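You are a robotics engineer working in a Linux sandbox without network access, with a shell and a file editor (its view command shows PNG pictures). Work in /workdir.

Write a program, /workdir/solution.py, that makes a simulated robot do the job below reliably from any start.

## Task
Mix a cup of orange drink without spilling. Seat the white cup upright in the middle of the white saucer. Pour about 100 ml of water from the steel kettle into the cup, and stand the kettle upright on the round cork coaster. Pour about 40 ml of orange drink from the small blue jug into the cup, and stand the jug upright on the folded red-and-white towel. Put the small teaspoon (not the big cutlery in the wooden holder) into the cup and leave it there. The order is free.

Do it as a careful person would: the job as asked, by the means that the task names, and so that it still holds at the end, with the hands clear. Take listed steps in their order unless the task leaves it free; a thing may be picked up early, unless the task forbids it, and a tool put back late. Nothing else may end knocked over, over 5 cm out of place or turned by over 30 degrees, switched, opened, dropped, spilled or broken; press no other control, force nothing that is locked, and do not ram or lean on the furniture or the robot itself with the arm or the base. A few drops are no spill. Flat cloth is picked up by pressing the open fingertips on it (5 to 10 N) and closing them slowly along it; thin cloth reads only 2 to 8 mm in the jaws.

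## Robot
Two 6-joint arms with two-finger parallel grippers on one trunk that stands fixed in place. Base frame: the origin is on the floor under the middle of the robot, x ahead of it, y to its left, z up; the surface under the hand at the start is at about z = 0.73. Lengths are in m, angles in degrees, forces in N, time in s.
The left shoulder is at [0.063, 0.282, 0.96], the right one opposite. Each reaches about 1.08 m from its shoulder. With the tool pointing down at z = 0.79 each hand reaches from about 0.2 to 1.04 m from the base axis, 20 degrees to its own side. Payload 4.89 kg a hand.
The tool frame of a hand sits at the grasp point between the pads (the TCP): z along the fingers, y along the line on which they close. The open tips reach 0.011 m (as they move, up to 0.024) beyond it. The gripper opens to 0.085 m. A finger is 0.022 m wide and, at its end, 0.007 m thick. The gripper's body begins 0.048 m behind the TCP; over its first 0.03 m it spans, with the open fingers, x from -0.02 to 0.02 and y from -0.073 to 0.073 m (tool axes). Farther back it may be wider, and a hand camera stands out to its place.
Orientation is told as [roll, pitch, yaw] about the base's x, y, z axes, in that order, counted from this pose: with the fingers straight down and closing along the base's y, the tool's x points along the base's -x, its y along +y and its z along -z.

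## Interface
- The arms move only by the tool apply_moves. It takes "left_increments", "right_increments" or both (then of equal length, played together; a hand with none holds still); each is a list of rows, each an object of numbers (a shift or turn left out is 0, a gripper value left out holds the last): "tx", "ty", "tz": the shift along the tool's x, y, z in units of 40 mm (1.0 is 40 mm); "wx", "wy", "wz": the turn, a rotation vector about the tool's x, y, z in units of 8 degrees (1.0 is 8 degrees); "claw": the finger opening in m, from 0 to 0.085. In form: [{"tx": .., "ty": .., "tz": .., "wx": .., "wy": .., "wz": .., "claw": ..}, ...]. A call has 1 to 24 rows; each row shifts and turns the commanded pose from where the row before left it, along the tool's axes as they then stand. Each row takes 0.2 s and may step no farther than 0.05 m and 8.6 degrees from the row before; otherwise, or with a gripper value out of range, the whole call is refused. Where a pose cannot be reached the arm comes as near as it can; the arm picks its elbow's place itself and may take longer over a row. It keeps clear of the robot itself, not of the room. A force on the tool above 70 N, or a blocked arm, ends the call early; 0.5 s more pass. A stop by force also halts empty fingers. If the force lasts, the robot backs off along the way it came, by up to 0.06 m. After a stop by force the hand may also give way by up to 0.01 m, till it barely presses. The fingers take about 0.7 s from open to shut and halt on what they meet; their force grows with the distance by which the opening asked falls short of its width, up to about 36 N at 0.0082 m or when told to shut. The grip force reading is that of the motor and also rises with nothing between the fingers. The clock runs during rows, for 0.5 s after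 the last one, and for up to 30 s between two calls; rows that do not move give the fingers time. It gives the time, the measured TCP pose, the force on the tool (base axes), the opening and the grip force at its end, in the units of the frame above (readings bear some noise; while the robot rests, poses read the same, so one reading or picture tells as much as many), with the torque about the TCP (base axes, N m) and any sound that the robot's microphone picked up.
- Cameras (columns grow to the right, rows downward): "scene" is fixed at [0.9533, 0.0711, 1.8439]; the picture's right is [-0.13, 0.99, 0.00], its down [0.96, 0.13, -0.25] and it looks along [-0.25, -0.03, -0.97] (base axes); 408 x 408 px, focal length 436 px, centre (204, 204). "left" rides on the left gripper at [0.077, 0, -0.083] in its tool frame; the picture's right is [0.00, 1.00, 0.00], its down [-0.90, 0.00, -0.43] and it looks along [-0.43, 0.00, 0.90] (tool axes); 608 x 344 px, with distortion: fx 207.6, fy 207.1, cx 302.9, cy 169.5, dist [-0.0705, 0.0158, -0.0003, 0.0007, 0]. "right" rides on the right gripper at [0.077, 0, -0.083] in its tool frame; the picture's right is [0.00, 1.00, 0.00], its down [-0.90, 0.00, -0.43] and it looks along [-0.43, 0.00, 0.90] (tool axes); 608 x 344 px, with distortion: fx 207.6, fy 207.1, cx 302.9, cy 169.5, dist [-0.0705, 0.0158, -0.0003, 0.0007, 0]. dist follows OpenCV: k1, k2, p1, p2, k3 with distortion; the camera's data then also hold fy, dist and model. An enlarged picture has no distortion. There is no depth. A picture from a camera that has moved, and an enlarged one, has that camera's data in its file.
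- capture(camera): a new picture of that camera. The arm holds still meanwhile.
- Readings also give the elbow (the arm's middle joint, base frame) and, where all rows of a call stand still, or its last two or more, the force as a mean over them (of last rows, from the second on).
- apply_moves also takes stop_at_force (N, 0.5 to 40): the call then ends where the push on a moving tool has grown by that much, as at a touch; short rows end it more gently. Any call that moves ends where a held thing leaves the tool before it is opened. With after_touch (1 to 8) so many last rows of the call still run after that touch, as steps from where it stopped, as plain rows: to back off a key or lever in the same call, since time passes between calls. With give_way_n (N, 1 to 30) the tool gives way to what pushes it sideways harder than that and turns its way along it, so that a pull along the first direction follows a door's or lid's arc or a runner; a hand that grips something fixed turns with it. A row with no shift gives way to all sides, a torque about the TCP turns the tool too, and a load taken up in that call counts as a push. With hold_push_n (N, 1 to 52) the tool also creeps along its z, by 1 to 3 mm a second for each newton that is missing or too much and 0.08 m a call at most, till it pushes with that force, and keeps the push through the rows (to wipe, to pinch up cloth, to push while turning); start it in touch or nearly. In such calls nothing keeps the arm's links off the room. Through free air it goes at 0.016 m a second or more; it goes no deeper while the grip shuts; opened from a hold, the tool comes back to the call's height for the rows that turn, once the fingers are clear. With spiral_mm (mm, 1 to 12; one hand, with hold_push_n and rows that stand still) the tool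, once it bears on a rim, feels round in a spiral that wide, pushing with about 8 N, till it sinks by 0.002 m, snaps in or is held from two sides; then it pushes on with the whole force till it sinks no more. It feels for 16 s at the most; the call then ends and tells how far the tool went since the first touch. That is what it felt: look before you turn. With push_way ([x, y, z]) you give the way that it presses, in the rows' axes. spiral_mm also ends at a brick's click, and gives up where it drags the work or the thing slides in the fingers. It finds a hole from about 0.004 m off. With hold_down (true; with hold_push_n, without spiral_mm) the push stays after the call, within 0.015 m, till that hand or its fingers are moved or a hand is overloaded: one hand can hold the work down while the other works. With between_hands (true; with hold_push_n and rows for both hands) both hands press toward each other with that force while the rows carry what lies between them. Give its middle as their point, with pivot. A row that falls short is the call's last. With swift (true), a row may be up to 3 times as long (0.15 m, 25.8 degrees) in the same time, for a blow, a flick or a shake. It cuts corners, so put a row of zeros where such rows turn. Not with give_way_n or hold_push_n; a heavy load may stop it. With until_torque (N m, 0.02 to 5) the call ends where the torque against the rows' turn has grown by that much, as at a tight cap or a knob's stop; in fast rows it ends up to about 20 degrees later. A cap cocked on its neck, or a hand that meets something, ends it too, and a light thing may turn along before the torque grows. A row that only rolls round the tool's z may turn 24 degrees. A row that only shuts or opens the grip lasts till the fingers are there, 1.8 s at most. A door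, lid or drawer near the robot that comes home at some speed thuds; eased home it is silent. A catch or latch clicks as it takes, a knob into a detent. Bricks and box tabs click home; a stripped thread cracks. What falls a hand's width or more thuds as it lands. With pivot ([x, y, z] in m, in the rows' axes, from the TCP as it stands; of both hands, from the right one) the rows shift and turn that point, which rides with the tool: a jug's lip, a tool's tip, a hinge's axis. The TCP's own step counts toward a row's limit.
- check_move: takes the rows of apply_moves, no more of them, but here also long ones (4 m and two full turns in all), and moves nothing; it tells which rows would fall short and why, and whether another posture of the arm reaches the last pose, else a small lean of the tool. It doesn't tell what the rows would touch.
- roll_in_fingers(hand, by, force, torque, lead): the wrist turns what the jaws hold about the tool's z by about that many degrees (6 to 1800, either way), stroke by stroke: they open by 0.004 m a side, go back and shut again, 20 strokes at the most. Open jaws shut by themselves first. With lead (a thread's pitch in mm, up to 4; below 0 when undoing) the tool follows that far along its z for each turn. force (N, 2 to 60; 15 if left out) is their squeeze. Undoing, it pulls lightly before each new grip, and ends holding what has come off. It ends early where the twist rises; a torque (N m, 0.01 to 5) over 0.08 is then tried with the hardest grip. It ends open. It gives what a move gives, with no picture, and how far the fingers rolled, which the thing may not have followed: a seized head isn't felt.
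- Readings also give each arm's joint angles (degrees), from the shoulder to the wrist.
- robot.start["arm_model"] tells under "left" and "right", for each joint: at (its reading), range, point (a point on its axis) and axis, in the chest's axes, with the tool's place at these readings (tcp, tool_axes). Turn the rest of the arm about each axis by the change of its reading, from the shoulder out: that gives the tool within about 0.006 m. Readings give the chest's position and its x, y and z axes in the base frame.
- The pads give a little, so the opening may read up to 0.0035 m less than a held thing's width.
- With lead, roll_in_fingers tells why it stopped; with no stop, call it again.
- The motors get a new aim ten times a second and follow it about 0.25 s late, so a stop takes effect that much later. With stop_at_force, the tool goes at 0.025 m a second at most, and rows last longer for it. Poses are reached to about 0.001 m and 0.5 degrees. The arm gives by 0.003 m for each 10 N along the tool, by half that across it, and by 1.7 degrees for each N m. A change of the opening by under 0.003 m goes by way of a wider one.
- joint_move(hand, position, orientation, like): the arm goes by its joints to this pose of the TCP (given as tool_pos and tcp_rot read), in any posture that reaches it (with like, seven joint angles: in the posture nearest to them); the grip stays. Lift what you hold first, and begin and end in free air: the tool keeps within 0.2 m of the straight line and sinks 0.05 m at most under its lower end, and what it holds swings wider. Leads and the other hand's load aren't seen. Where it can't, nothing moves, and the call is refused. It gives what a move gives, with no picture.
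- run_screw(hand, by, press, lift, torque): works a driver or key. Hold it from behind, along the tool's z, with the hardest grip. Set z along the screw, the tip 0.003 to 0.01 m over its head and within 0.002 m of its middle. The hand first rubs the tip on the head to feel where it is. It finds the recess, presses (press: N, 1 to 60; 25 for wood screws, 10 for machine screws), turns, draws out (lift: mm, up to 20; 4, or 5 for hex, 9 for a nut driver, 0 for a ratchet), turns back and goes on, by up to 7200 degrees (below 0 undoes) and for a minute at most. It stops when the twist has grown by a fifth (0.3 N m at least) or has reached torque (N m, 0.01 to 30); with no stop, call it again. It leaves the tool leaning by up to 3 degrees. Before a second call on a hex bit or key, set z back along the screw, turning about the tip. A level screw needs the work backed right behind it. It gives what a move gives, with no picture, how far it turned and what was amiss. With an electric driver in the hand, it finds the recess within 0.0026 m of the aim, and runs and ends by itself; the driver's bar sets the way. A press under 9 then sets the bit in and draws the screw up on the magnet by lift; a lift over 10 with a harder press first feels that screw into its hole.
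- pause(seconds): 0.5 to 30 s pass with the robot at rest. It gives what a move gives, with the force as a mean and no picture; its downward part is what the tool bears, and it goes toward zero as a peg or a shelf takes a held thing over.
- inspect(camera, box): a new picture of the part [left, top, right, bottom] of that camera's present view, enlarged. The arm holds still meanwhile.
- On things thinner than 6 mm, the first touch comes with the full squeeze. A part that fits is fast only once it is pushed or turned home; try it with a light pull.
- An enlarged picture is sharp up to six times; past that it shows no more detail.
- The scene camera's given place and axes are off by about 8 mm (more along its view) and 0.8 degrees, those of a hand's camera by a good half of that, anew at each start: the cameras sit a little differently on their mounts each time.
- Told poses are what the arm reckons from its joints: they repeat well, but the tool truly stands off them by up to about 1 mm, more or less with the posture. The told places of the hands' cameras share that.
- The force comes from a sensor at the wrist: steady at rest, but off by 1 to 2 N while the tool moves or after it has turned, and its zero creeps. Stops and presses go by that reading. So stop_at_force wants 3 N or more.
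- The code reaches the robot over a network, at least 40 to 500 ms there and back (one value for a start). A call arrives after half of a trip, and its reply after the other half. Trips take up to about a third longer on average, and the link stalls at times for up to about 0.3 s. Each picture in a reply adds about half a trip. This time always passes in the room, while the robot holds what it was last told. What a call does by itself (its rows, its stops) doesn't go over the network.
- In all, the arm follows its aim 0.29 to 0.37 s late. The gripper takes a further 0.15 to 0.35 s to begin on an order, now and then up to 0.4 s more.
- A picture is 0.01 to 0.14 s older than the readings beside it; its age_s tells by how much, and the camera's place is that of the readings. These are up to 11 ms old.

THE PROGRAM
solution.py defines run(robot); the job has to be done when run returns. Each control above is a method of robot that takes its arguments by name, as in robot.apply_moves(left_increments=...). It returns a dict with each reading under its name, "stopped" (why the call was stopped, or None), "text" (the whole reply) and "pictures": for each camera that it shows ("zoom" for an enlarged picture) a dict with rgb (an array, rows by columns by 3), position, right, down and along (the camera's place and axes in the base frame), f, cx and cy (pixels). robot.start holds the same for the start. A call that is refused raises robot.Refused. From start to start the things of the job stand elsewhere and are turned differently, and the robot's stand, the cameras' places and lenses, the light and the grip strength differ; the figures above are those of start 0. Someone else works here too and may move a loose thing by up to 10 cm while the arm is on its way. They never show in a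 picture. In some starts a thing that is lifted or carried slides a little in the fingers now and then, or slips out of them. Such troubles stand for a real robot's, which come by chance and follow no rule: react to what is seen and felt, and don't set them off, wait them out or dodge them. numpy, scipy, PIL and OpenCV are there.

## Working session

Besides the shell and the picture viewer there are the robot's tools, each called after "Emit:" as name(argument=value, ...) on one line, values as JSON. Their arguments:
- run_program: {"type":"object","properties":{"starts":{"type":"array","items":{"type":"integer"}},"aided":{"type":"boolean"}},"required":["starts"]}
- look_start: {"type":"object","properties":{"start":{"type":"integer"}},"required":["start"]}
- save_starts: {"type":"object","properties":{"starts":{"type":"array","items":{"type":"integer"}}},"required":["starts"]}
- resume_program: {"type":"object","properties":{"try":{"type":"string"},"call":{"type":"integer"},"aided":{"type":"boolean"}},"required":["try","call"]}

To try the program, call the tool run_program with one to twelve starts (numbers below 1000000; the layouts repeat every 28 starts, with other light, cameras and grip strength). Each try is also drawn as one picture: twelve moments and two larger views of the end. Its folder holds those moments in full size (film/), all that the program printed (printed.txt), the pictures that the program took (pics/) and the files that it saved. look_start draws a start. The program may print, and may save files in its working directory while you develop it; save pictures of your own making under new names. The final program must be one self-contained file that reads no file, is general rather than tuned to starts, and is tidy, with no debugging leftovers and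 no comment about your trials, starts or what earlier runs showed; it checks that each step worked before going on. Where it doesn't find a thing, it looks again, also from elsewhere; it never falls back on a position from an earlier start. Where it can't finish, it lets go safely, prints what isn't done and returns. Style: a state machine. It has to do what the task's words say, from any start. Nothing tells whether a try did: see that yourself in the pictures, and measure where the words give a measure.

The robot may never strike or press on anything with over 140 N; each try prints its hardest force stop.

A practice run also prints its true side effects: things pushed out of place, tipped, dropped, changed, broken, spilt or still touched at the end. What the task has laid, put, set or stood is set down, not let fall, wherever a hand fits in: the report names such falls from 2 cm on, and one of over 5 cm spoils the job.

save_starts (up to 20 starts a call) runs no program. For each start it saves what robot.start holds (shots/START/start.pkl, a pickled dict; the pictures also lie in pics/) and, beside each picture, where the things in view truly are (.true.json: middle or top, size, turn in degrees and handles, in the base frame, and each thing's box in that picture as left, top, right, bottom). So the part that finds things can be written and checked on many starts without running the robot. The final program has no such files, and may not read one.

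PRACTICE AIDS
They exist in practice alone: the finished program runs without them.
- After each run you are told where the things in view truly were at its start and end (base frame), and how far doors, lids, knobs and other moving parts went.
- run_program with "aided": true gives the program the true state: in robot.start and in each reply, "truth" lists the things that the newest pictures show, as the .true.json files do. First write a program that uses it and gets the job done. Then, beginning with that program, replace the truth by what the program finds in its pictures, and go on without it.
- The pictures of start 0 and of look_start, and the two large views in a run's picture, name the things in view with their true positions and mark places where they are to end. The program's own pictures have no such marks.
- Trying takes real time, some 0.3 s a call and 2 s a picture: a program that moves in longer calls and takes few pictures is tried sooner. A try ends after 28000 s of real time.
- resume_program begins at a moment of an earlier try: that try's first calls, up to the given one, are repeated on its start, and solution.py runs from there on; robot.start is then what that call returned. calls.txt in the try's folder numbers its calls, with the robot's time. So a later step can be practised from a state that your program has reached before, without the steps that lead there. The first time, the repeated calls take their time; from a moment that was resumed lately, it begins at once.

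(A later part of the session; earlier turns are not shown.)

View /workdir/my/m.png

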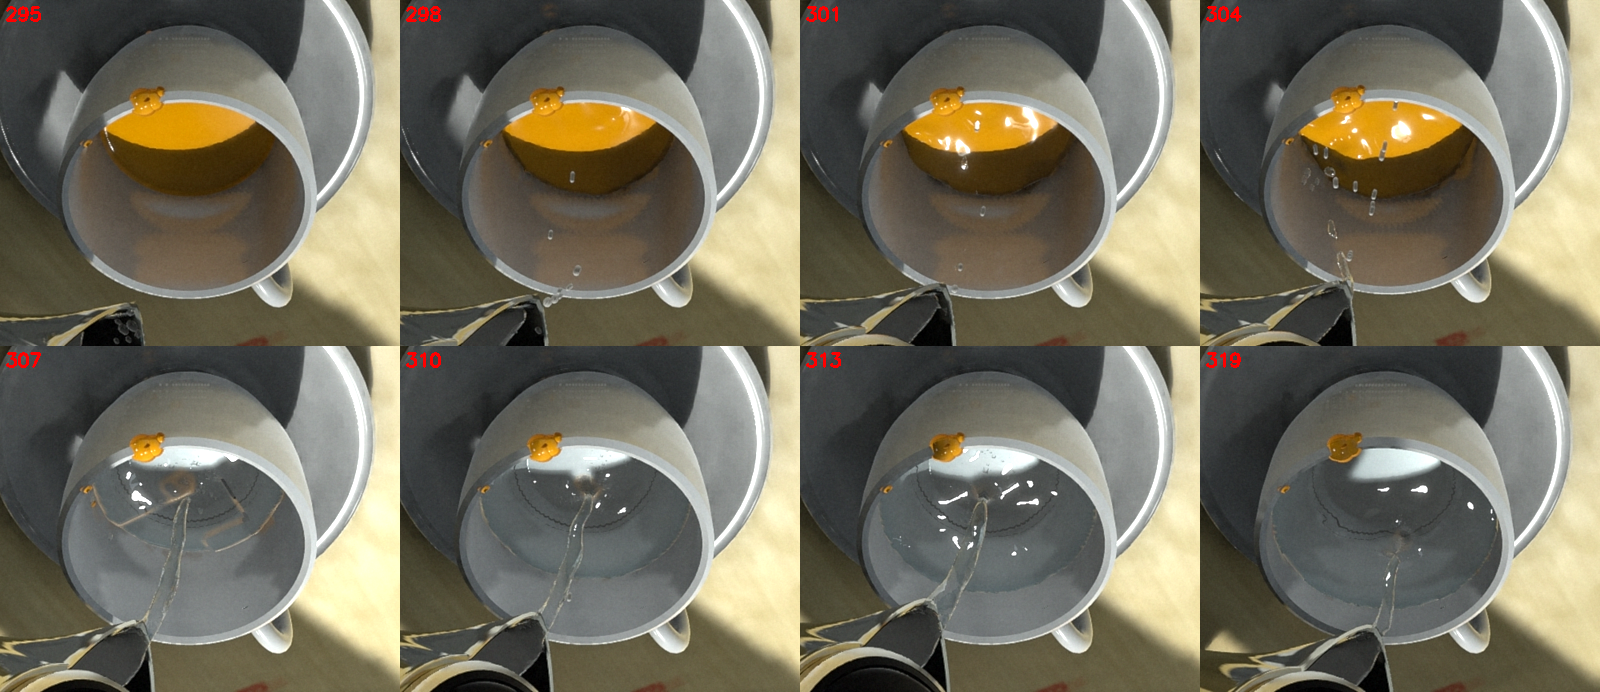

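```bash
cd /workdir; wc -l src/* my/*.py; cat src/10_head* src/20_things*
```

```text
   156 src/10_head.py
   169 src/20_things.py
   262 src/30_sight.py
   229 src/40_arm.py
   122 src/50_room.py
   160 src/60_eyes.py
   149 src/70_plans.py
   154 src/80_hands.py
   180 src/90_job.py
    78 my/dev.py
    25 my/e1.py
    16 my/e10.py
    35 my/e11.py
    49 my/e12.py
    22 my/e2.py
    24 my/e3.py
    27 my/e4.py
    23 my/e5.py
    16 my/e6.py
    25 my/e7.py
    17 my/e8.py
    29 my/e9.py
    75 my/fake.py
    13 my/mont.py
    30 my/rect.py
    31 my/shapefit.py
    11 my/sheet.py
     9 my/show.py
    12 my/show2.py
     9 my/t.py
    21 my/t_find.py
    11 my/t_hold.py
    17 my/t_level.py
    11 my/t_sv.py
    11 my/t_tr.py
    11 my/t_walls.py
    30 my/t_why.py
    14 my/tab.py
    14 my/tab2.py
    52 my/v.py
   127 my/x_base.py
  2476 total
"""Mix a cup of orange drink: cup on saucer, drink and water into it, teaspoon in.

The hand cameras find each thing by fitting its shape to the pictures. One hand pours while
the other watches the level in the cup. The job runs as a state machine (see Job, at the end).
Lengths are in metres, angles in degrees, volumes in millilitres; poses are 4 x 4 matrices.
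"""
import itertools
import math
import warnings
from collections import Counter
from contextlib import contextmanager, suppress
from typing import NamedTuple

import cv2
import numpy as np
from scipy.optimize import least_squares
from scipy.spatial.transform import Rotation

warnings.filterwarnings("ignore", message="Gimbal lock")

DRINK_ML = 40.0
WATER_ML = 100.0


class Trouble(Exception):
    """A step did not work out."""


def first(options, complaint):
    for option in options:
        return option
    raise Trouble(complaint)


# ---------------------------------------------------------------- geometry

X, Y, Z = np.eye(3)
TOOL_DOWN = np.diag([-1.0, 1.0, -1.0])


def heading(degrees):
    a = np.radians(degrees)
    return np.stack([np.cos(a), np.sin(a), np.zeros_like(a)], axis=-1)


def bearing(vector):
    return math.degrees(math.atan2(vector[1], vector[0]))


def wrap(degrees):
    return (degrees + 180.0) % 360.0 - 180.0


def unit(vector):
    return vector / np.linalg.norm(vector, axis=-1, keepdims=True)


def pose_of(place, axes=np.eye(3)):
    pose = np.eye(4)
    pose[:3, :3], pose[:3, 3] = axes, place
    return pose


def turn(axis, degrees):
    return pose_of((0, 0, 0), Rotation.from_rotvec(axis * degrees, degrees=True).as_matrix())


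def turn_about(point, axis, degrees):
    return pose_of(point) @ turn(axis, degrees) @ pose_of(-point)


def nudge(step):
    """The pose of a shift (first three numbers) and a rotation vector (last three)."""
    return pose_of(step[:3], Rotation.from_rotvec(step[3:], degrees=True).as_matrix())


def standing(place, yaw):
    return pose_of(place) @ turn(Z, yaw)


def pointing(place, z, x):
    """The pose at a place with its z along z and its x as near to x as may be."""
    z = unit(np.asarray(z, float))
    x = unit(x - z * (x @ z))
    return pose_of(place, np.column_stack([x, np.cross(z, x), z]))


def yaw_of(pose):
    return bearing(pose[:3, 1]) - 90.0


def tilt_of(pose):
    return math.degrees(math.acos(min(1.0, pose[2, 2])))


def carried(pose, points):
    return points @ pose[:3, :3].T + pose[:3, 3]


def apart(a, b):
    """The distance and the angle between two poses, or two stacks of them."""
    trace = np.einsum("...ij,...ij->...", a[..., :3, :3], b[..., :3, :3])
    angle = np.degrees(np.arccos(np.clip((trace - 1) / 2, -1, 1)))
    return np.linalg.norm(a[..., :3, 3] - b[..., :3, 3], axis=-1), angle


def flat_distance(a, b):
    return float(np.linalg.norm(a[:2, 3] - b[:2, 3]))


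def between(a, b, shares):
    shares = np.atleast_1d(shares)[:, None]
    spin = Rotation.from_matrix(b[:3, :3] @ a[:3, :3].T).as_rotvec()
    poses = np.tile(np.eye(4), (len(shares), 1, 1))
    poses[:, :3, :3] = Rotation.from_rotvec(shares * spin).as_matrix() @ a[:3, :3]
    poses[:, :3, 3] = a[:3, 3] + shares * (b[:3, 3] - a[:3, 3])
    return poses


def line(*poses):
    """A dense path of straight legs through these poses."""
    path = [poses[0][None]]
    for a, b in zip(poses, poses[1:]):
        distance, angle = apart(a, b)
        count = max(1, math.ceil(distance / 0.015), math.ceil(angle / 4))
        path.append(between(a, b, np.arange(1, count + 1) / count))
    return np.concatenate(path)


def raised(pose, height):
    return pose_of(Z * height) @ pose


def backed(pose, distance):
    return pose @ pose_of(-Z * distance)


def rings(profile, count):
    """Points round the z axis for each (radius, height) of a profile."""
    around = heading(np.arange(count) * 360.0 / count)
    return np.concatenate([around * radius + Z * height for radius, height in profile])


def balls(points, radius):
    points = np.asarray(points, float)
    return np.column_stack([points, np.full(len(points), radius)])


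def ball_gaps(a, b):
    """For each ball of a (in any array), the gap to the nearest of the list of balls b."""
    squares = (a[..., :3] ** 2).sum(-1)[..., None] + (b[:, :3] ** 2).sum(-1) - 2 * a[..., :3] @ b[:, :3].T
    return (np.sqrt(np.maximum(squares, 0)) - b[:, 3]).min(-1) - a[..., 3]


def carried_balls(pose, spheres):
    return np.column_stack([carried(pose, spheres[:, :3]), spheres[:, 3]])

# ---------------------------------------------------------------- the things

TABLE = 0.73
OPEN = 0.085


def tube(*sections):
    """Convex links of a handle in the xz plane, from (x, z, width, thickness) in millimetres."""
    sections = np.array(sections) / 1000
    centres = sections[:, [0]] * X + sections[:, [1]] * Z
    across = np.cross(unit(np.gradient(centres, axis=0)), Y)
    around = heading(np.arange(16) * 22.5)[:, :2].T[..., None]
    cos, sin = np.sign(around) * np.abs(around) ** 0.7
    cuts = [centre + cos * Y * width / 2 + sin * way * thickness / 2
            for centre, way, (width, thickness) in zip(centres, across, sections[:, 2:])]
    return [np.concatenate(pair) for pair in zip(cuts, cuts[1:])]


def lathe(*profile):
    """A round convex part, from (radius, height) in millimetres."""
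    return rings(np.array(profile) / 1000, 60)


def block(half, bottom, top):
    return np.array(list(itertools.product((-half, half), (-half, half), (bottom, top)))) / 1000


class Grasp(NamedTuple):
    """A tool pose in a thing's frame, and how the hand comes to it."""
    pose: np.ndarray
    opening: float
    standoff: float
    flipped: bool = False


class Thing:
    """A kind of thing, in a frame under its axis with x toward its handle, and where it is.

    parts: the convex parts that show its material, at about the height level;
    columns: upright cylinders (x, radius, top) that cover it where it stands;
    bulk: balls that cover it in a hand; widths: what the grip reads when it holds it;
    seat: the height at which it bears another thing; press: the push (N) that shows it is set down;
    hover: how high it must be held for the camera to see the support below it.
    """

    yaws, hover = range(0, 360, 6), 0.03

    def __init__(self, support=None):
        self.support = support
        self.pose = None
        self.held = False

    @property
    def place(self):
        return self.pose[:3, 3]

    @property
    def goal(self):
        """The place on its support where it is to stand."""
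        return self.support.place + Z * self.support.seat

    def pinches(self):
        """Grasps with which it can be turned on the spot."""
        return self.grasps()


class Cup(Thing):
    name, material, level, press, widths = "cup", "white", 0.062, 4.0, (0.0025, 0.014)
    parts = [lathe((46.4, 63), (45, 64))] + tube(
        (44, 54, 7.5, 7), (56, 58, 7.5, 7), (68, 53, 7.5, 7), (72, 44, 7.5, 7), (67, 30, 7.5, 7))
    columns = [(0, 0.047, 0.064), (0.06, 0.016, 0.062)]
    bulk = np.concatenate([balls(rings([(0.028, 0.046), (0.016, 0.018)], 6), 0.02), [(0.06, 0, 0.042, 0.018)]])
    inside = np.array([(23, 5.5), (30.5, 11), (35.5, 20), (38.4, 30), (40, 40), (41.2, 50), (42.3, 63)]) / 1000

    def grasps(self):
        """Pinches of the wall, along its slope."""
        return [Grasp(pointing(0.043 * heading(azimuth) + 0.054 * Z, -Z - 0.12 * heading(azimuth),
                               heading(azimuth + side)), 0.035, 0.06)
                for azimuth in range(60, 301, 30) for side in (90, -90)]


class Saucer(Thing):
    name, material, level, yaws, seat = "saucer", "white", 0.019, (0,), 0.005
    parts = [lathe((35, 0), (73.3, 19), (72, 20.5))]
    columns = [(0, 0.074, 0.022)]


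class Coaster(Thing):
    name, material, level, yaws, seat = "coaster", "cork", 0.006, (0,), 0.006
    parts = [lathe((50, 0), (50, 6))]
    columns = [(0, 0.05, 0.006)]


class Towel(Thing):
    name, material, level, yaws, seat = "towel", "cloth", 0.014, range(0, 90, 6), 0.016
    parts = [block(77, 10, 14)]
    columns = [(0, 0.105, 0.017)]


class Holder(Thing):
    name, material, level, yaws = "cutlery holder", "timber", 0.05, range(0, 90, 10)
    parts = [block(42, 0, 92)]
    columns = [(0, 0.075, 0.16)]


class Jug(Thing):
    name, material, level, press, widths = "jug", "blue", 0.08, 5.0, (0.055, 0.078)
    parts = [lathe((33, 18), (37, 35), (36, 55), (29.5, 80)),
             np.concatenate([lathe((29.5, 80), (31.7, 99)), [(-0.038, 0.003, 0.1), (-0.038, -0.003, 0.1)]])
             ] + tube((31, 83, 13, 7), (46, 89, 13, 7), (61, 86, 13, 7), (71, 75, 13, 7),
                      (72.5, 64, 13, 7), (67.5, 49, 13, 7), (55, 35, 13, 7), (39, 27, 13, 7))
    columns = [(0, 0.039, 0.1), (0.058, 0.018, 0.095)]
    bulk = np.concatenate([balls(rings([(0.019, 0.012), (0.02, 0.088)], 6), 0.013),
                           [(0, 0, 0.04, 0.038), (0.055, 0, 0.07, 0.022), (0.05, 0, 0.04, 0.016)]])
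    lip = np.array([-0.039, 0, 0.1])
    first_tilt, dry_tilt, last_tilt, tilt_step = 18, 40, 76, 2.5
    ml_a_degree, settling, watch_angle = 4.5, 2.5, 90

    def grasps(self):
        """From above, across the belly, with the camera over the handle."""
        return [Grasp(pointing(0.065 * Z, -Z - lean * X, X), OPEN, 0.085) for lean in (0.32, 0.16)]

    def pinches(self):
        return [Grasp(pointing(0.068 * Z, -Z, side * X), OPEN, 0.085) for side in (1, -1)]


class Kettle(Thing):
    name, material, level, press, widths = "kettle", "black", 0.19, 12.0, (0.018, 0.048)
    parts = [lathe((49.5, 195), (33, 199))] + tube(
        (52, 188, 48, 31), (83, 188, 42, 32), (117, 182, 38, 26), (137, 170, 36, 24),
        (145, 152, 33, 25), (147, 114, 31, 26), (143, 79, 31, 27), (131, 52, 31, 28), (110, 35, 31, 30))
    columns = [(0, 0.088, 0.1), (-0.008, 0.074, 0.205), (0.095, 0.028, 0.205), (0.137, 0.025, 0.195)]
    bulk = np.concatenate([
        balls(rings([(0.074, 0.014)], 14), 0.015), balls(rings([(0.052, 0.05)], 8), 0.034),
        [(0, 0, 0.1, 0.078), (0, 0, 0.148, 0.062), (0.09, 0, 0.185, 0.026), (0.135, 0, 0.168, 0.022),
         (0.147, 0, 0.12, 0.02), (0.142, 0, 0.075, 0.02), (0.118, 0, 0.042, 0.022)]])
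    lip = np.array([-0.079, 0, 0.187])
    first_tilt, dry_tilt, last_tilt, tilt_step = 0, 45, 84, 1.5
    ml_a_degree, settling, watch_angle = 18.0, 4.0, 50
    hover = 0.14

    def grasps(self):
        """Level from the side, one finger through the handle: a pinch cannot hold it upright."""
        return [Grasp(pointing((0.147, 0.022 * side, 0.145), side * Y, Z), 0.06, 0.09, flipped=True)
                for side in (1, -1)]

    def pinches(self):
        """Across the top of the handle, behind the switch, the most upright first."""
        options = []
        for lean, roll, side in itertools.product((0, 20, -15, 40, -30, 60), (0, 12, -12, 24, -24, 36, -36), (1, -1)):
            axes = turn(Y, lean) @ turn(X, roll) @ pointing((0, 0, 0), -Z, side * X)
            bar = pose_of((0.134, 0, 0.173) if lean >= 0 else (0.125, 0, 0.178))
            options.append((abs(roll) + abs(lean) / 3, Grasp(backed(bar @ axes, 0.004), 0.075, 0.07)))
        return [grasp for _, grasp in sorted(options, key=lambda option: option[0])]


class Spoon(Thing):
    """Its x runs toward the bowl."""
    name, material, level, press, widths = "teaspoon", "steel", 0.008, 3.0, (0.002, 0.014)
    parts = [lathe((7, 2), (14.5, 11)) * [1.6, 1, 1] + X * 0.047] + tube(
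        (-70, 2, 8.5, 2), (-45, 4, 8, 2), (15, 13, 4.5, 2), (25, 12, 5, 2))
    columns = [(0.047, 0.024, 0.014), (0.01, 0.014, 0.014), (-0.02, 0.014, 0.01), (-0.055, 0.016, 0.006)]
    bulk = balls([(0.055, 0, 0.008), (0.035, 0, 0.008), (0, 0, 0.01)], 0.014)
    tip = np.array([0.07, 0, 0.009])

    def grasps(self):
        """From above, near the end of the handle."""
        return [Grasp(pointing((-0.042, 0, 0.025), -Z, side * X), 0.028, 0.08) for side in (1, -1)]
```

```bash
cd /workdir; cat src/30_sight* src/40_arm*
```

```text
# ---------------------------------------------------------------- sight

CELL = 0.003
FIXED = (0, 0, 0, 0, 0, 0)                  # how far a fit may shift and turn a pose
ON_TABLE = (0.02, 0.02, 0, 0, 0, 15)
IN_HAND = (0.003, 0.003, 0.003, 4, 4, 4)
ON_MOUNT = (0.003, 0.003, 0.007, 0.35, 0.35, 0.35)


def ramp(values, zero, one):
    return np.clip((values - zero) / (one - zero), 0, 1).astype(np.float32)


def closed(image, size):
    return cv2.morphologyEx(image, cv2.MORPH_CLOSE, np.ones((size, size)))


def wood_colour(picture):
    """The colour of the lit table, which fills most of the picture."""
    pixels = picture["rgb"].reshape(-1, 3) + 1.0
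    tint = np.log(pixels[:, [0, 2]] / pixels[:, [1]])
    wood = tint[:, 0] - tint[:, 1] >= np.percentile(tint[:, 0] - tint[:, 1], 40)
    for _ in range(3):
        usual = np.median(tint[wood], axis=0)
        wood = np.abs(tint - usual).max(1) < 0.08
    return np.exp([usual[0], 0, usual[1]]) * np.percentile(pixels[wood, 1], 75)


class View:
    """A picture without distortion, its camera, and its colours as against the table's."""

    def __init__(self, picture, mount_error, wood):
        axes = np.column_stack([picture["right"], picture["down"], picture["along"]])
        self.told = pose_of(picture["position"], Rotation.from_matrix(axes).as_matrix())
        self.camera = self.told @ mount_error
        self.focal, self.centre = picture["f"], np.array([picture["cx"], picture["cy"]]) - 0.5
        self.colour = cv2.GaussianBlur((picture["rgb"] / wood).astype(np.float32), (0, 0), 0.8)
        red, green, blue = np.log(cv2.GaussianBlur(self.colour, (0, 0), 0.8) + 0.01).transpose(2, 0, 1)
        self.redness, self.blueness, self.light = red - green, blue - green, (red + green + blue) / 3
        self.hidden = np.zeros(self.light.shape, np.uint8)

    def hide(self, spheres):
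        """Leave out of account what these balls cover."""
        ahead = (spheres[:, :3] - self.camera[:3, 3]) @ self.camera[:3, 2] > spheres[:, 3] + 0.03
        for *centre, radius in spheres[ahead]:
            facing = pointing(centre, centre - self.camera[:3, 3], self.camera[:3, 0])
            self.hide_hull(carried(facing, rings([(radius, 0)], 12)))

    def hide_thing(self, thing):
        if thing.held:
            self.hide(carried_balls(thing.pose, thing.bulk))
        else:
            for x, radius, top in thing.columns:
                self.hide_hull(carried(thing.pose, rings([(radius, 0), (radius, top)], 16) + X * x))

    def hide_hull(self, points):
        pixels = np.clip(self.project(points), -5000, 5000).astype(np.int32)
        cv2.fillConvexPoly(self.hidden, cv2.convexHull(pixels), 1)

    def project(self, points, camera=None):
        camera = self.camera if camera is None else camera
        local = (points - camera[:3, 3]) @ camera[:3, :3]
        return self.centre + self.focal * local[..., :2] / np.maximum(local[..., 2:], 1e-3)

    def scale(self, point):
        """Pixels to the metre at a point."""
        return self.focal / max(0.05, (point - self.camera[:3, 3]) @ self.camera[:3, 2])

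    def sample(self, image, pixels):
        """An image's values at a grid of pixels; NaN where they are hidden or off the picture."""
        image = np.where(self.hidden, np.float32(np.nan), image)
        return cv2.remap(image, pixels.astype(np.float32), None, cv2.INTER_LINEAR, borderValue=np.nan)

    def likeness(self, material):
        """From 0 to 1 for each pixel: how much it looks like a material."""
        red, blue, light = self.redness, self.blueness, self.light
        if material == "white":
            return ramp(np.hypot(red + 0.125, blue - 0.355), 0.26, 0.14) * ramp(light, -2.0, -1.6)
        if material == "blue":
            glaze = ramp(blue - red, 0.55, 0.70) * ramp(light, -2.6, -2.2)
            return closed(np.maximum(glaze, ramp(blue, -0.25, -0.45)), 7)
        if material == "cork":
            red, blue = (cv2.GaussianBlur(tint, (0, 0), 1.5) for tint in (red, blue))
            return ramp(np.hypot(red - 0.18, blue + 0.06), 0.15, 0.08)
        if material == "cloth":
            stripes = cv2.dilate(ramp(red, 0.3, 0.6) * ramp(blue, 0.05, 0.15), np.ones((31, 31)))
            return closed(stripes * ramp(blue, 0.08, 0.2), 5)
        if material == "timber":
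            return closed(ramp(np.hypot(red - 0.125, blue + 0.3), 0.19, 0.12), 7)
        if material == "black":
            return ramp(light, -1.1, -1.7)
        return ramp(blue - red, 0.1, 0.3)

    def contrast(self, material):
        """An image that drops where the outline of a material is crossed outward."""
        if material in ("white", "blue"):
            return (self.colour[..., 2] - self.colour[..., 1]) * 4
        if material == "steel":
            return (self.blueness - self.redness) * 2
        if material == "black":
            return -np.log(self.colour.mean(2) + 0.1)
        return self.likeness(material)


def stencil(thing, yaw, eye):
    """Weights for a plan of likeness: the thing's shape as seen from an eye, less a band."""
    shapes = []
    for part in thing.parts:
        rays = carried(turn(Z, yaw), part) - eye
        shapes.append((eye + rays * (thing.level - eye[2]) / rays[:, 2:])[:, :2] / CELL)
    half = math.ceil(np.abs(np.concatenate(shapes)).max()) + 6
    inside = np.zeros((2 * half + 1,) * 2, np.uint8)
    for shape in shapes:
        cv2.fillConvexPoly(inside, cv2.convexHull(((shape + half) * 16).astype(np.int32)), 1, shift=4)
    band = cv2.dilate(inside, cv2.getStructuringElement(cv2.MORPH_ELLIPSE, (11, 11)))
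    band -= cv2.dilate(inside, np.ones((3, 3)))
    return (inside / inside.sum() - 1.3 * band / band.sum()).astype(np.float32)


def search(thing, view, low, high):
    """The upright pose between two corners where the thing matches best, and its score."""
    likeness = view.likeness(thing.material)
    eye = Z * (view.camera[2, 3] - TABLE)
    for _ in range(2):
        stencils = [stencil(thing, yaw, eye) for yaw in thing.yaws]
        margin = max(len(weights) for weights in stencils) // 2
        xs, ys = (a + CELL * np.arange(-margin, (b - a) / CELL + margin + 1) for a, b in zip(low, high))
        plane = np.stack([*np.meshgrid(xs, ys), np.full((len(ys), len(xs)), TABLE + thing.level)], axis=-1)
        plan = np.nan_to_num(view.sample(likeness, view.project(plane)), nan=0.3)
        score, pose = -np.inf, None
        for yaw, weights in zip(thing.yaws, stencils):
            cut = margin - len(weights) // 2
            scores = cv2.matchTemplate(plan[cut:len(ys) - cut, cut:len(xs) - cut], weights, cv2.TM_CCORR)
            _, top, _, (i, j) = cv2.minMaxLoc(scores)
            if top > score:
                score, pose = top, standing((xs[i + margin], ys[j + margin], TABLE), yaw)
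        eye = view.camera[:3, 3] - pose[:3, 3]
        low, high = pose[:2, 3] - 0.04, pose[:2, 3] + 0.04
    return score, pose


def outline(view, parts, pose):
    """Points of the parts (in their own frame) on their outline in a view, and its normals."""
    mask = np.zeros(view.light.shape, np.uint8)
    points, normals = [], []
    for part in parts:
        pixels = np.clip(view.project(carried(pose, part)), -5000, 5000).astype(np.float32)
        hull = cv2.convexHull(pixels, returnPoints=False)[:, 0]
        cv2.fillConvexPoly(mask, (pixels[hull] * 16).astype(np.int32), 1, shift=4)
        ahead = np.roll(hull, -1)
        sides = pixels[ahead] - pixels[hull]
        marks = np.concatenate([[0], np.cumsum(np.linalg.norm(sides, axis=1))])
        at = np.interp(np.arange(0, marks[-1], 0.003 * view.scale(pose[:3, 3])), marks, np.arange(len(marks)))
        side, share = at.astype(int), at[:, None] % 1
        points.append(part[hull[side]] * (1 - share) + part[ahead[side]] * share)
        normals.append(unit(sides[side])[:, ::-1] * [1, -1])
    points, normals = np.concatenate(points), np.concatenate(normals)
    beyond = view.project(carried(pose, points)) + 2.5 * normals
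    free = view.sample(mask.astype(np.float32), beyond[None])[0] < 0.5
    return points[free], normals[free]


def edges(view, image, pixels, normals, span):
    """Where the image drops most along each normal, within span pixels, and by how much."""
    steps = np.arange(-math.ceil(span) - 2, math.ceil(span) + 2.1, 0.5)
    profile = view.sample(image, pixels[:, None] + steps[:, None] * normals[:, None])
    drop = np.nan_to_num(profile[:, :-4] - profile[:, 4:])
    peak = 1 + (drop * (1 - 0.4 * np.abs(steps[2:-2]) / span))[:, 1:-1].argmax(1)
    before, top, after = (drop[np.arange(len(drop)), peak + k] for k in (-1, 0, 1))
    offset = steps[peak + 2] + np.clip(0.25 * (after - before) / np.maximum(2 * top - before - after, 1e-6), -0.5, 0.5)
    return pixels + offset[:, None] * normals, top


def fit(thing, views, pose, freedom=ON_TABLE, mount_freedom=FIXED, pivot=(0, 0, 0),
        spans=(0.010, 0.005, 0.003)):
    """Lay a thing's outline on the edges in the views.

    Gives its pose, the error of the camera's mount, and the share of the outline that fits.
    """
    sigmas = np.array([*freedom, *mount_freedom], float)
    images = [view.contrast(thing.material) for view in views]

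    def state(values):
        steps = np.zeros(12)
        steps[sigmas > 0] = values * sigmas[sigmas > 0]
        return pose @ pose_of(pivot) @ nudge(steps[:6]) @ pose_of(np.negative(pivot)), nudge(steps[6:])

    def misses(values):
        """Distances from the outline to the edges, in millimetres."""
        now, mount = state(values)
        return np.concatenate([
            ((view.project(carried(now, points), view.camera @ mount) - found) * normals).sum(1)
            * 1000 / view.scale(now[:3, 3]) for view, points, normals, found in matches])

    values = np.zeros((sigmas > 0).sum())
    for span in spans:
        now, mount = state(values)
        matches, count = [], 0
        for view, image in zip(views, images):
            shifted = view.camera @ np.linalg.inv(view.camera @ mount) @ now
            points, normals = outline(view, thing.parts, shifted)
            if len(points):
                pixels = view.project(carried(shifted, points))
                found, drop = edges(view, image, pixels, normals, max(2.0, span * view.scale(now[:3, 3])))
                clear = drop > 0.08
                matches.append((view, points[clear], normals[clear], found[clear]))
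                count += len(points)
        if sum(len(match[1]) for match in matches) < 12:
            return pose, np.eye(4), 0.0
        soft = span * 250
        values = least_squares(lambda v: np.concatenate([soft * np.arctan(misses(v) / soft), v]), values).x
    return (*state(values), float((np.abs(misses(values)) < 1.2).sum() / count))


def far_edge(view):
    """The x at which the table ends and the wall begins, or None."""
    xs, ys = np.arange(0.8, 1.5, CELL), np.arange(-0.3, 0.5, 0.01)
    plane = np.stack([*np.meshgrid(xs, ys), np.full((len(ys), len(xs)), TABLE)], axis=-1)
    wood = view.sample(ramp(view.blueness, 0.25, 0.15), view.project(plane))
    drop = np.nan_to_num(wood[:, :-6] - wood[:, 6:]).mean(0)
    return xs[drop.argmax() + 3] if drop.max() > 0.2 else None


def fit_rim(view, pose, span):
    """The upright cup pose, within span, whose rim lies on the edges; and how well it does."""
    around = heading(np.arange(0, 360, 5.0))
    bands = around * np.array([0.0415, 0.0431, 0.0455, 0.0471])[:, None, None] + 0.0633 * Z
    place = pose[:3, 3]
    for reach, step in ((span, 0.0012), (0.0012, 0.0003)):
        steps = np.arange(-reach, reach + step / 2, step)
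        places = place + np.array([(x, y, 0) for x in steps for y in steps])
        light = view.sample(view.light, view.project(places[:, None] + bands.reshape(-1, 3)))
        light = light.reshape(len(places), 2, 2, -1)
        scores = np.nan_to_num(np.minimum(np.abs(light[:, :, 0] - light[:, :, 1]) / 0.1, 1), nan=0.3).mean((1, 2))
        place = places[scores.argmax()]
    return pose_of(place, pose[:3, :3]), float(scores.max())


def in_plain_sight(eye, points):
    """For points inside the cup, and an eye, in its frame: whether the rim lets it see them."""
    crossing = points + (eye - points) * (0.064 - points[..., 2:]) / (eye[2] - points[..., 2:])
    return np.hypot(crossing[..., 0], crossing[..., 1]) < 0.040


def liquid_volume(view, pose):
    """Millilitres in the cup, from the height at which orange meets its white wall."""
    heights = np.arange(Cup.inside[0, 1], 0.06, 0.0002)
    radii = np.interp(heights, Cup.inside[:, 1], Cup.inside[:, 0])
    volumes = np.cumsum(np.pi * radii ** 2) * 0.0002 * 1e6
    around = heading(np.arange(0, 360, 3.0))
    shore = around * radii[:, None, None] + Z * heights[:, None, None]
    wet, dry = shore - 0.0012 * around, shore + 0.0012 * around
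    eye = carried(np.linalg.inv(pose), view.camera[:3, 3])
    tint = view.colour[..., 0] - view.colour[..., 2]
    wet_tint, dry_tint = (view.sample(tint, view.project(carried(pose, side))) for side in (wet, dry))
    seen = in_plain_sight(eye, wet) & (around @ unit(eye * [1, 1, 0]) < -0.3) & np.isfinite(wet_tint + dry_tint)
    drops = np.array([np.median(row[ok]) if ok.sum() >= 8 else 0.0 for row, ok in zip(wet_tint - dry_tint, seen)])
    if drops.max() < 0.05:
        return 0.0
    crest = np.maximum(drops - 0.7 * drops.max(), 0) * (np.abs(heights - heights[drops.argmax()]) < 0.002)
    return float(crest @ volumes / crest.sum())

# ---------------------------------------------------------------- arms

CAMERA_MOUNT = pointing((0.077, 0, -0.083), (-0.4322, 0, 0.9018), Y)
FAST, CAREFUL, SLOW, CREEP = (0.040, 7.5), (0.025, 5.0), (0.008, 2.0), (0.002, 1.0)    # metres and degrees a row
NO_LOAD = np.zeros((0, 4))


class Arm:
    """One arm: its kinematics, its bulk as a set of balls, and its moves."""

    ELBOW, FOREARM_END, FINGERS, LOAD = 6, 17, 31, 39      # where these are in the list of balls

    def __init__(self, link, side):
        self.link, self.side = link, side
        self.inward = 1.0 if side == "right" else -1.0
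        model = link.robot.start["arm_model"][side]
        points, axes = np.array(model["point"]), np.array(model["axis"])
        self.base = points[0] + link.reading["chest position"]
        self.upper = np.linalg.norm(np.cross(points[3] - points[1], axes[1]))
        self.fore = np.linalg.norm(np.cross(points[4] - points[3], axes[1]))
        self.offset = abs((points[5] - points[0]) @ axes[1])
        self.wrist = abs((points[6] - points[5]) @ axes[5])
        self.length = np.linalg.norm(np.cross(model["tcp"] - points[5], axes[5]))
        self.limits = np.delete(model["range"], 2, axis=0) + [3.0, -3.0]
        self.limits[2, 0] = 14.0
        self.hold = None
        self.home = pose_of((0.42, -0.52 * self.inward, 1.16), TOOL_DOWN)
        self.flipped_home = pointing((0.66, -0.50 * self.inward, 1.20), X, Z)
        self.bulk_at_home = self.bulk(self.solve(self.home[None]), OPEN, NO_LOAD)[0]

    def read(self, name):
        return np.array(self.link.reading[f"{self.side}_{name}"])

    @property
    def pose(self):
        axes = Rotation.from_euler("xyz", self.read("tcp_rot"), degrees=True).as_matrix()
        return pose_of(self.read("tool_pos"), axes @ TOOL_DOWN)

    @property
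    def angles(self):
        return np.delete(self.read("joint angles"), 2)

    @property
    def flipped(self):
        return self.angles[4] < 0

    @property
    def opening(self):
        return float(self.read("grip_width"))

    def frames(self, angles):
        """For rows of joint angles: the inward axis, elbow, wrist, wrist axis and tool pose."""
        swing, lift, elbow, pitch, fold, roll = np.radians(angles).T[..., None]
        ahead = heading(np.degrees(self.inward * swing[:, 0]))
        inward = self.inward * np.cross(Z, ahead)
        middle = self.base + self.upper * (np.sin(lift) * ahead + np.cos(lift) * Z)
        wrist = middle + self.fore * (np.sin(lift + elbow) * ahead + np.cos(lift + elbow) * Z)
        droop = lift + elbow - pitch
        axis = np.cos(droop) * ahead - np.sin(droop) * Z
        z = np.cos(fold) * inward - np.sin(fold) * (np.cos(droop) * Z + np.sin(droop) * ahead)
        x = -np.cos(roll) * axis - self.inward * np.sin(roll) * np.cross(z, axis)
        tool = np.tile(np.eye(4), (len(angles), 1, 1))
        tool[:, :3, :3] = np.stack([x, np.cross(z, x), z], axis=-1)
        tool[:, :3, 3] = wrist + self.offset * inward + self.wrist * axis + self.length * z
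        return inward, middle, wrist, axis, tool

    def solve(self, poses, flipped=False):
        """Joint angles along a path of poses, or None if the arm cannot follow it."""
        x, z = poses[:, :3, 0], poses[:, :3, 2]
        reach = poses[:, :3, 3] - self.length * z - self.base
        with np.errstate(invalid="ignore", divide="ignore"):
            swing = (np.arctan2(reach[:, 1], reach[:, 0])
                     - self.inward * np.arcsin(self.offset / np.hypot(*reach[:, :2].T)))
            ahead = heading(np.degrees(swing))
            left = np.cross(Z, ahead)
            fold = np.arccos(self.inward * (z * left).sum(1)) * (-1 if flipped else 1)
            axis = np.cross(z, left) / np.sin(fold)[:, None]
            droop = np.arctan2(-axis[:, 2], (axis * ahead).sum(1))
            wrist = reach - self.wrist * axis
            out, up = (wrist * ahead).sum(1), wrist[:, 2]
            elbow = np.arccos((out ** 2 + up ** 2 - self.upper ** 2 - self.fore ** 2)
                              / (2 * self.upper * self.fore))
        lift = np.arctan2(out, up) - np.arctan2(self.fore * np.sin(elbow),
                                                self.upper + self.fore * np.cos(elbow))
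        roll = np.arctan2(-(np.cross(axis, x) * z).sum(1), -(axis * x).sum(1))
        angles = np.degrees(np.column_stack([self.inward * swing, lift, elbow,
                                             lift + elbow - droop, fold, self.inward * roll]))
        centre = self.limits[3].mean()
        angles[:, 3] = wrap(angles[:, 3] - centre) + centre
        within = (angles > self.limits[:, 0]) & (angles < self.limits[:, 1])
        if not within.all() or np.abs(np.sin(fold)).min() < 0.25:
            return None
        return angles if np.abs(np.diff(angles, axis=0)).max(initial=0) < 90 else None

    def bulk(self, angles, opening, load):
        """For rows of joint angles: balls (x, y, z, radius) that cover arm, hand and load."""
        inward, middle, wrist, axis, tool = self.frames(angles)
        knee = wrist + self.offset * inward
        z = tool[:, :3, 2]
        links = [(self.base + 0.138 * inward, middle + 0.138 * inward, 0.062, 6),
                 (middle + 0.15 * inward, middle, 0.066, 3),
                 (middle, wrist, 0.048, 8),
                 (wrist - 0.02 * inward, knee, 0.048, 4),
                 (knee - 0.02 * axis, knee + self.wrist * axis, 0.048, 3),
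                 (tool[:, :3, 3] - (self.length + 0.02) * z, tool[:, :3, 3] - 0.15 * z, 0.048, 4)]
        arm = np.concatenate([
            np.concatenate([np.linspace(a, b, count, axis=1),
                            np.full((len(angles), count, 1), radius)], axis=2)
            for a, b, radius, count in links], axis=1)
        jaw = opening / 2
        finger = np.array([(0, jaw + 0.005, 0.003, 0.012), (0, jaw + 0.008, -0.018, 0.014),
                           (0, jaw / 2 + 0.033, -0.042, 0.018), (0, 0.05, -0.068, 0.022)])
        palm = [(0, 0, -0.115, 0.042), (0, 0, -0.095, 0.036), (0.082, 0, -0.094, 0.030)]
        local = np.concatenate([palm, finger, finger * [1, -1, 1, 1], load])
        hand = np.tile(local, (len(angles), 1, 1))
        hand[..., :3] = np.einsum("nij,mj->nmi", tool[:, :3, :3], local[:, :3]) + tool[:, None, :3, 3]
        return np.concatenate([arm, hand], axis=1)

    def bulk_now(self):
        return self.bulk(self.angles[None], self.opening, self.hold.load if self.hold else NO_LOAD)[0]

    def send(self, rows, **options):
        """Run rows; the answer is why they stopped, or None."""
        stopped = self.link.call("apply_moves", **{f"{self.side}_increments": rows}, **options)["stopped"]
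        if self.hold:
            thing = self.hold.thing
            thing.pose = self.pose @ np.linalg.inv(self.hold.grasp.pose)
            if self.opening < thing.widths[0]:
                self.forget()
                raise Trouble(f"the {thing.name} slipped out of the {self.side} hand")
        return stopped

    def keep(self, hold):
        """Take a hold's thing, where it now is, as fast in the hand."""
        pose = np.linalg.inv(hold.thing.pose) @ self.pose
        self.hold, hold.thing.held = hold._replace(grasp=hold.grasp._replace(pose=pose)), True

    def forget(self):
        if self.hold:
            self.hold.thing.held, self.hold = False, None

    def rows_through(self, poses):
        rows, before = [], self.pose
        for pose in poses:
            step = np.linalg.inv(before) @ pose
            spin = Rotation.from_matrix(step[:3, :3]).as_rotvec(degrees=True)
            rows.append(dict(zip(("tx", "ty", "tz", "wx", "wy", "wz"),
                                 [*(step[:3, 3] / 0.04).tolist(), *(spin / 8).tolist()])))
            before = pose
        return rows

    def follow(self, path, pace=FAST, touch=None):
        """Follow a path with soft starts and stops. With touch (N), True if it ended at one."""
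        path = np.concatenate([self.pose[None], path[1:]])
        distance, angle = apart(path[:-1], path[1:])
        marks = np.concatenate([[0], np.cumsum(np.maximum(distance / pace[0], angle / pace[1]) + 1e-9)])
        calls = math.ceil(marks[-1] / 21)
        share = marks[-1] / calls
        speeds = np.ones(1)
        while speeds.sum() < share or len(speeds) < min(4, 3 * share):
            count = len(speeds) + 1
            speeds = np.minimum(1, np.minimum(np.arange(1, count + 1), np.arange(count, 0, -1)) / 3)
        for call in range(calls):
            at = np.interp(share * (call + np.cumsum(speeds) / speeds.sum()), marks, np.arange(len(path)))
            legs = np.minimum(at.astype(int), len(path) - 2)
            poses = [between(path[leg], path[leg + 1], part - leg)[0] for leg, part in zip(legs, at)]
            stopped = self.send(self.rows_through(poses), **({"stop_at_force": touch} if touch else {}))
            if stopped and touch and "as much as was asked" in stopped:
                return True
            distance, angle = apart(self.pose, poses[-1])
            if stopped or distance > 0.009 or angle > 4.0:
                raise Trouble(f"the {self.side} arm did not get through: {stopped or 'it fell short'}")
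        return False

    def move(self, pose, pace=FAST, touch=None):
        return self.follow(line(self.pose, pose), pace, touch)

    def grip(self, opening):
        self.send([{"claw": float(np.clip(opening, 0, OPEN))}])

    def switch_wrist(self):
        """Go from one home pose to the other, which turns the wrist over."""
        pose = self.home if self.flipped else self.flipped_home
        like = np.insert(self.solve(pose[None], not self.flipped)[0], 2, 0.0)
        angles = Rotation.from_matrix(pose[:3, :3] @ TOOL_DOWN).as_euler("xyz", degrees=True)
        self.link.call("joint_move", hand=self.side, position=pose[:3, 3].tolist(),
                       orientation=angles.tolist(), like=like.tolist())
        if np.abs(self.angles - np.delete(like, 2)).max() > 10:
            raise Trouble(f"the {self.side} wrist did not turn over")


class Hold(NamedTuple):
    """An arm's grasp on a thing."""
    arm: Arm
    thing: Thing
    grasp: Grasp

    @property
    def load(self):
        return carried_balls(np.linalg.inv(self.grasp.pose), self.thing.bulk)

    def angles(self, poses):
        """Joint angles that take the thing through these poses, or None."""
        return self.arm.solve(poses @ self.grasp.pose, self.grasp.flipped)

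    def swept(self, poses):
        """Balls that cover the arm and the thing at these poses."""
        return self.arm.bulk(self.angles(poses), self.thing.widths[1], self.load).reshape(-1, 4)


class Link:
    """The robot, with its newest readings."""

    def __init__(self, robot):
        self.robot = robot
        self.reading = dict(robot.start)

    @property
    def time(self):
        return self.reading["time_s"]

    def call(self, control, **arguments):
        try:
            reply = getattr(self.robot, control)(**arguments)
        except self.robot.Refused as refusal:
            raise Trouble(f"{control} was refused: {refusal}") from refusal
        self.reading.update(reply)
        return reply
```

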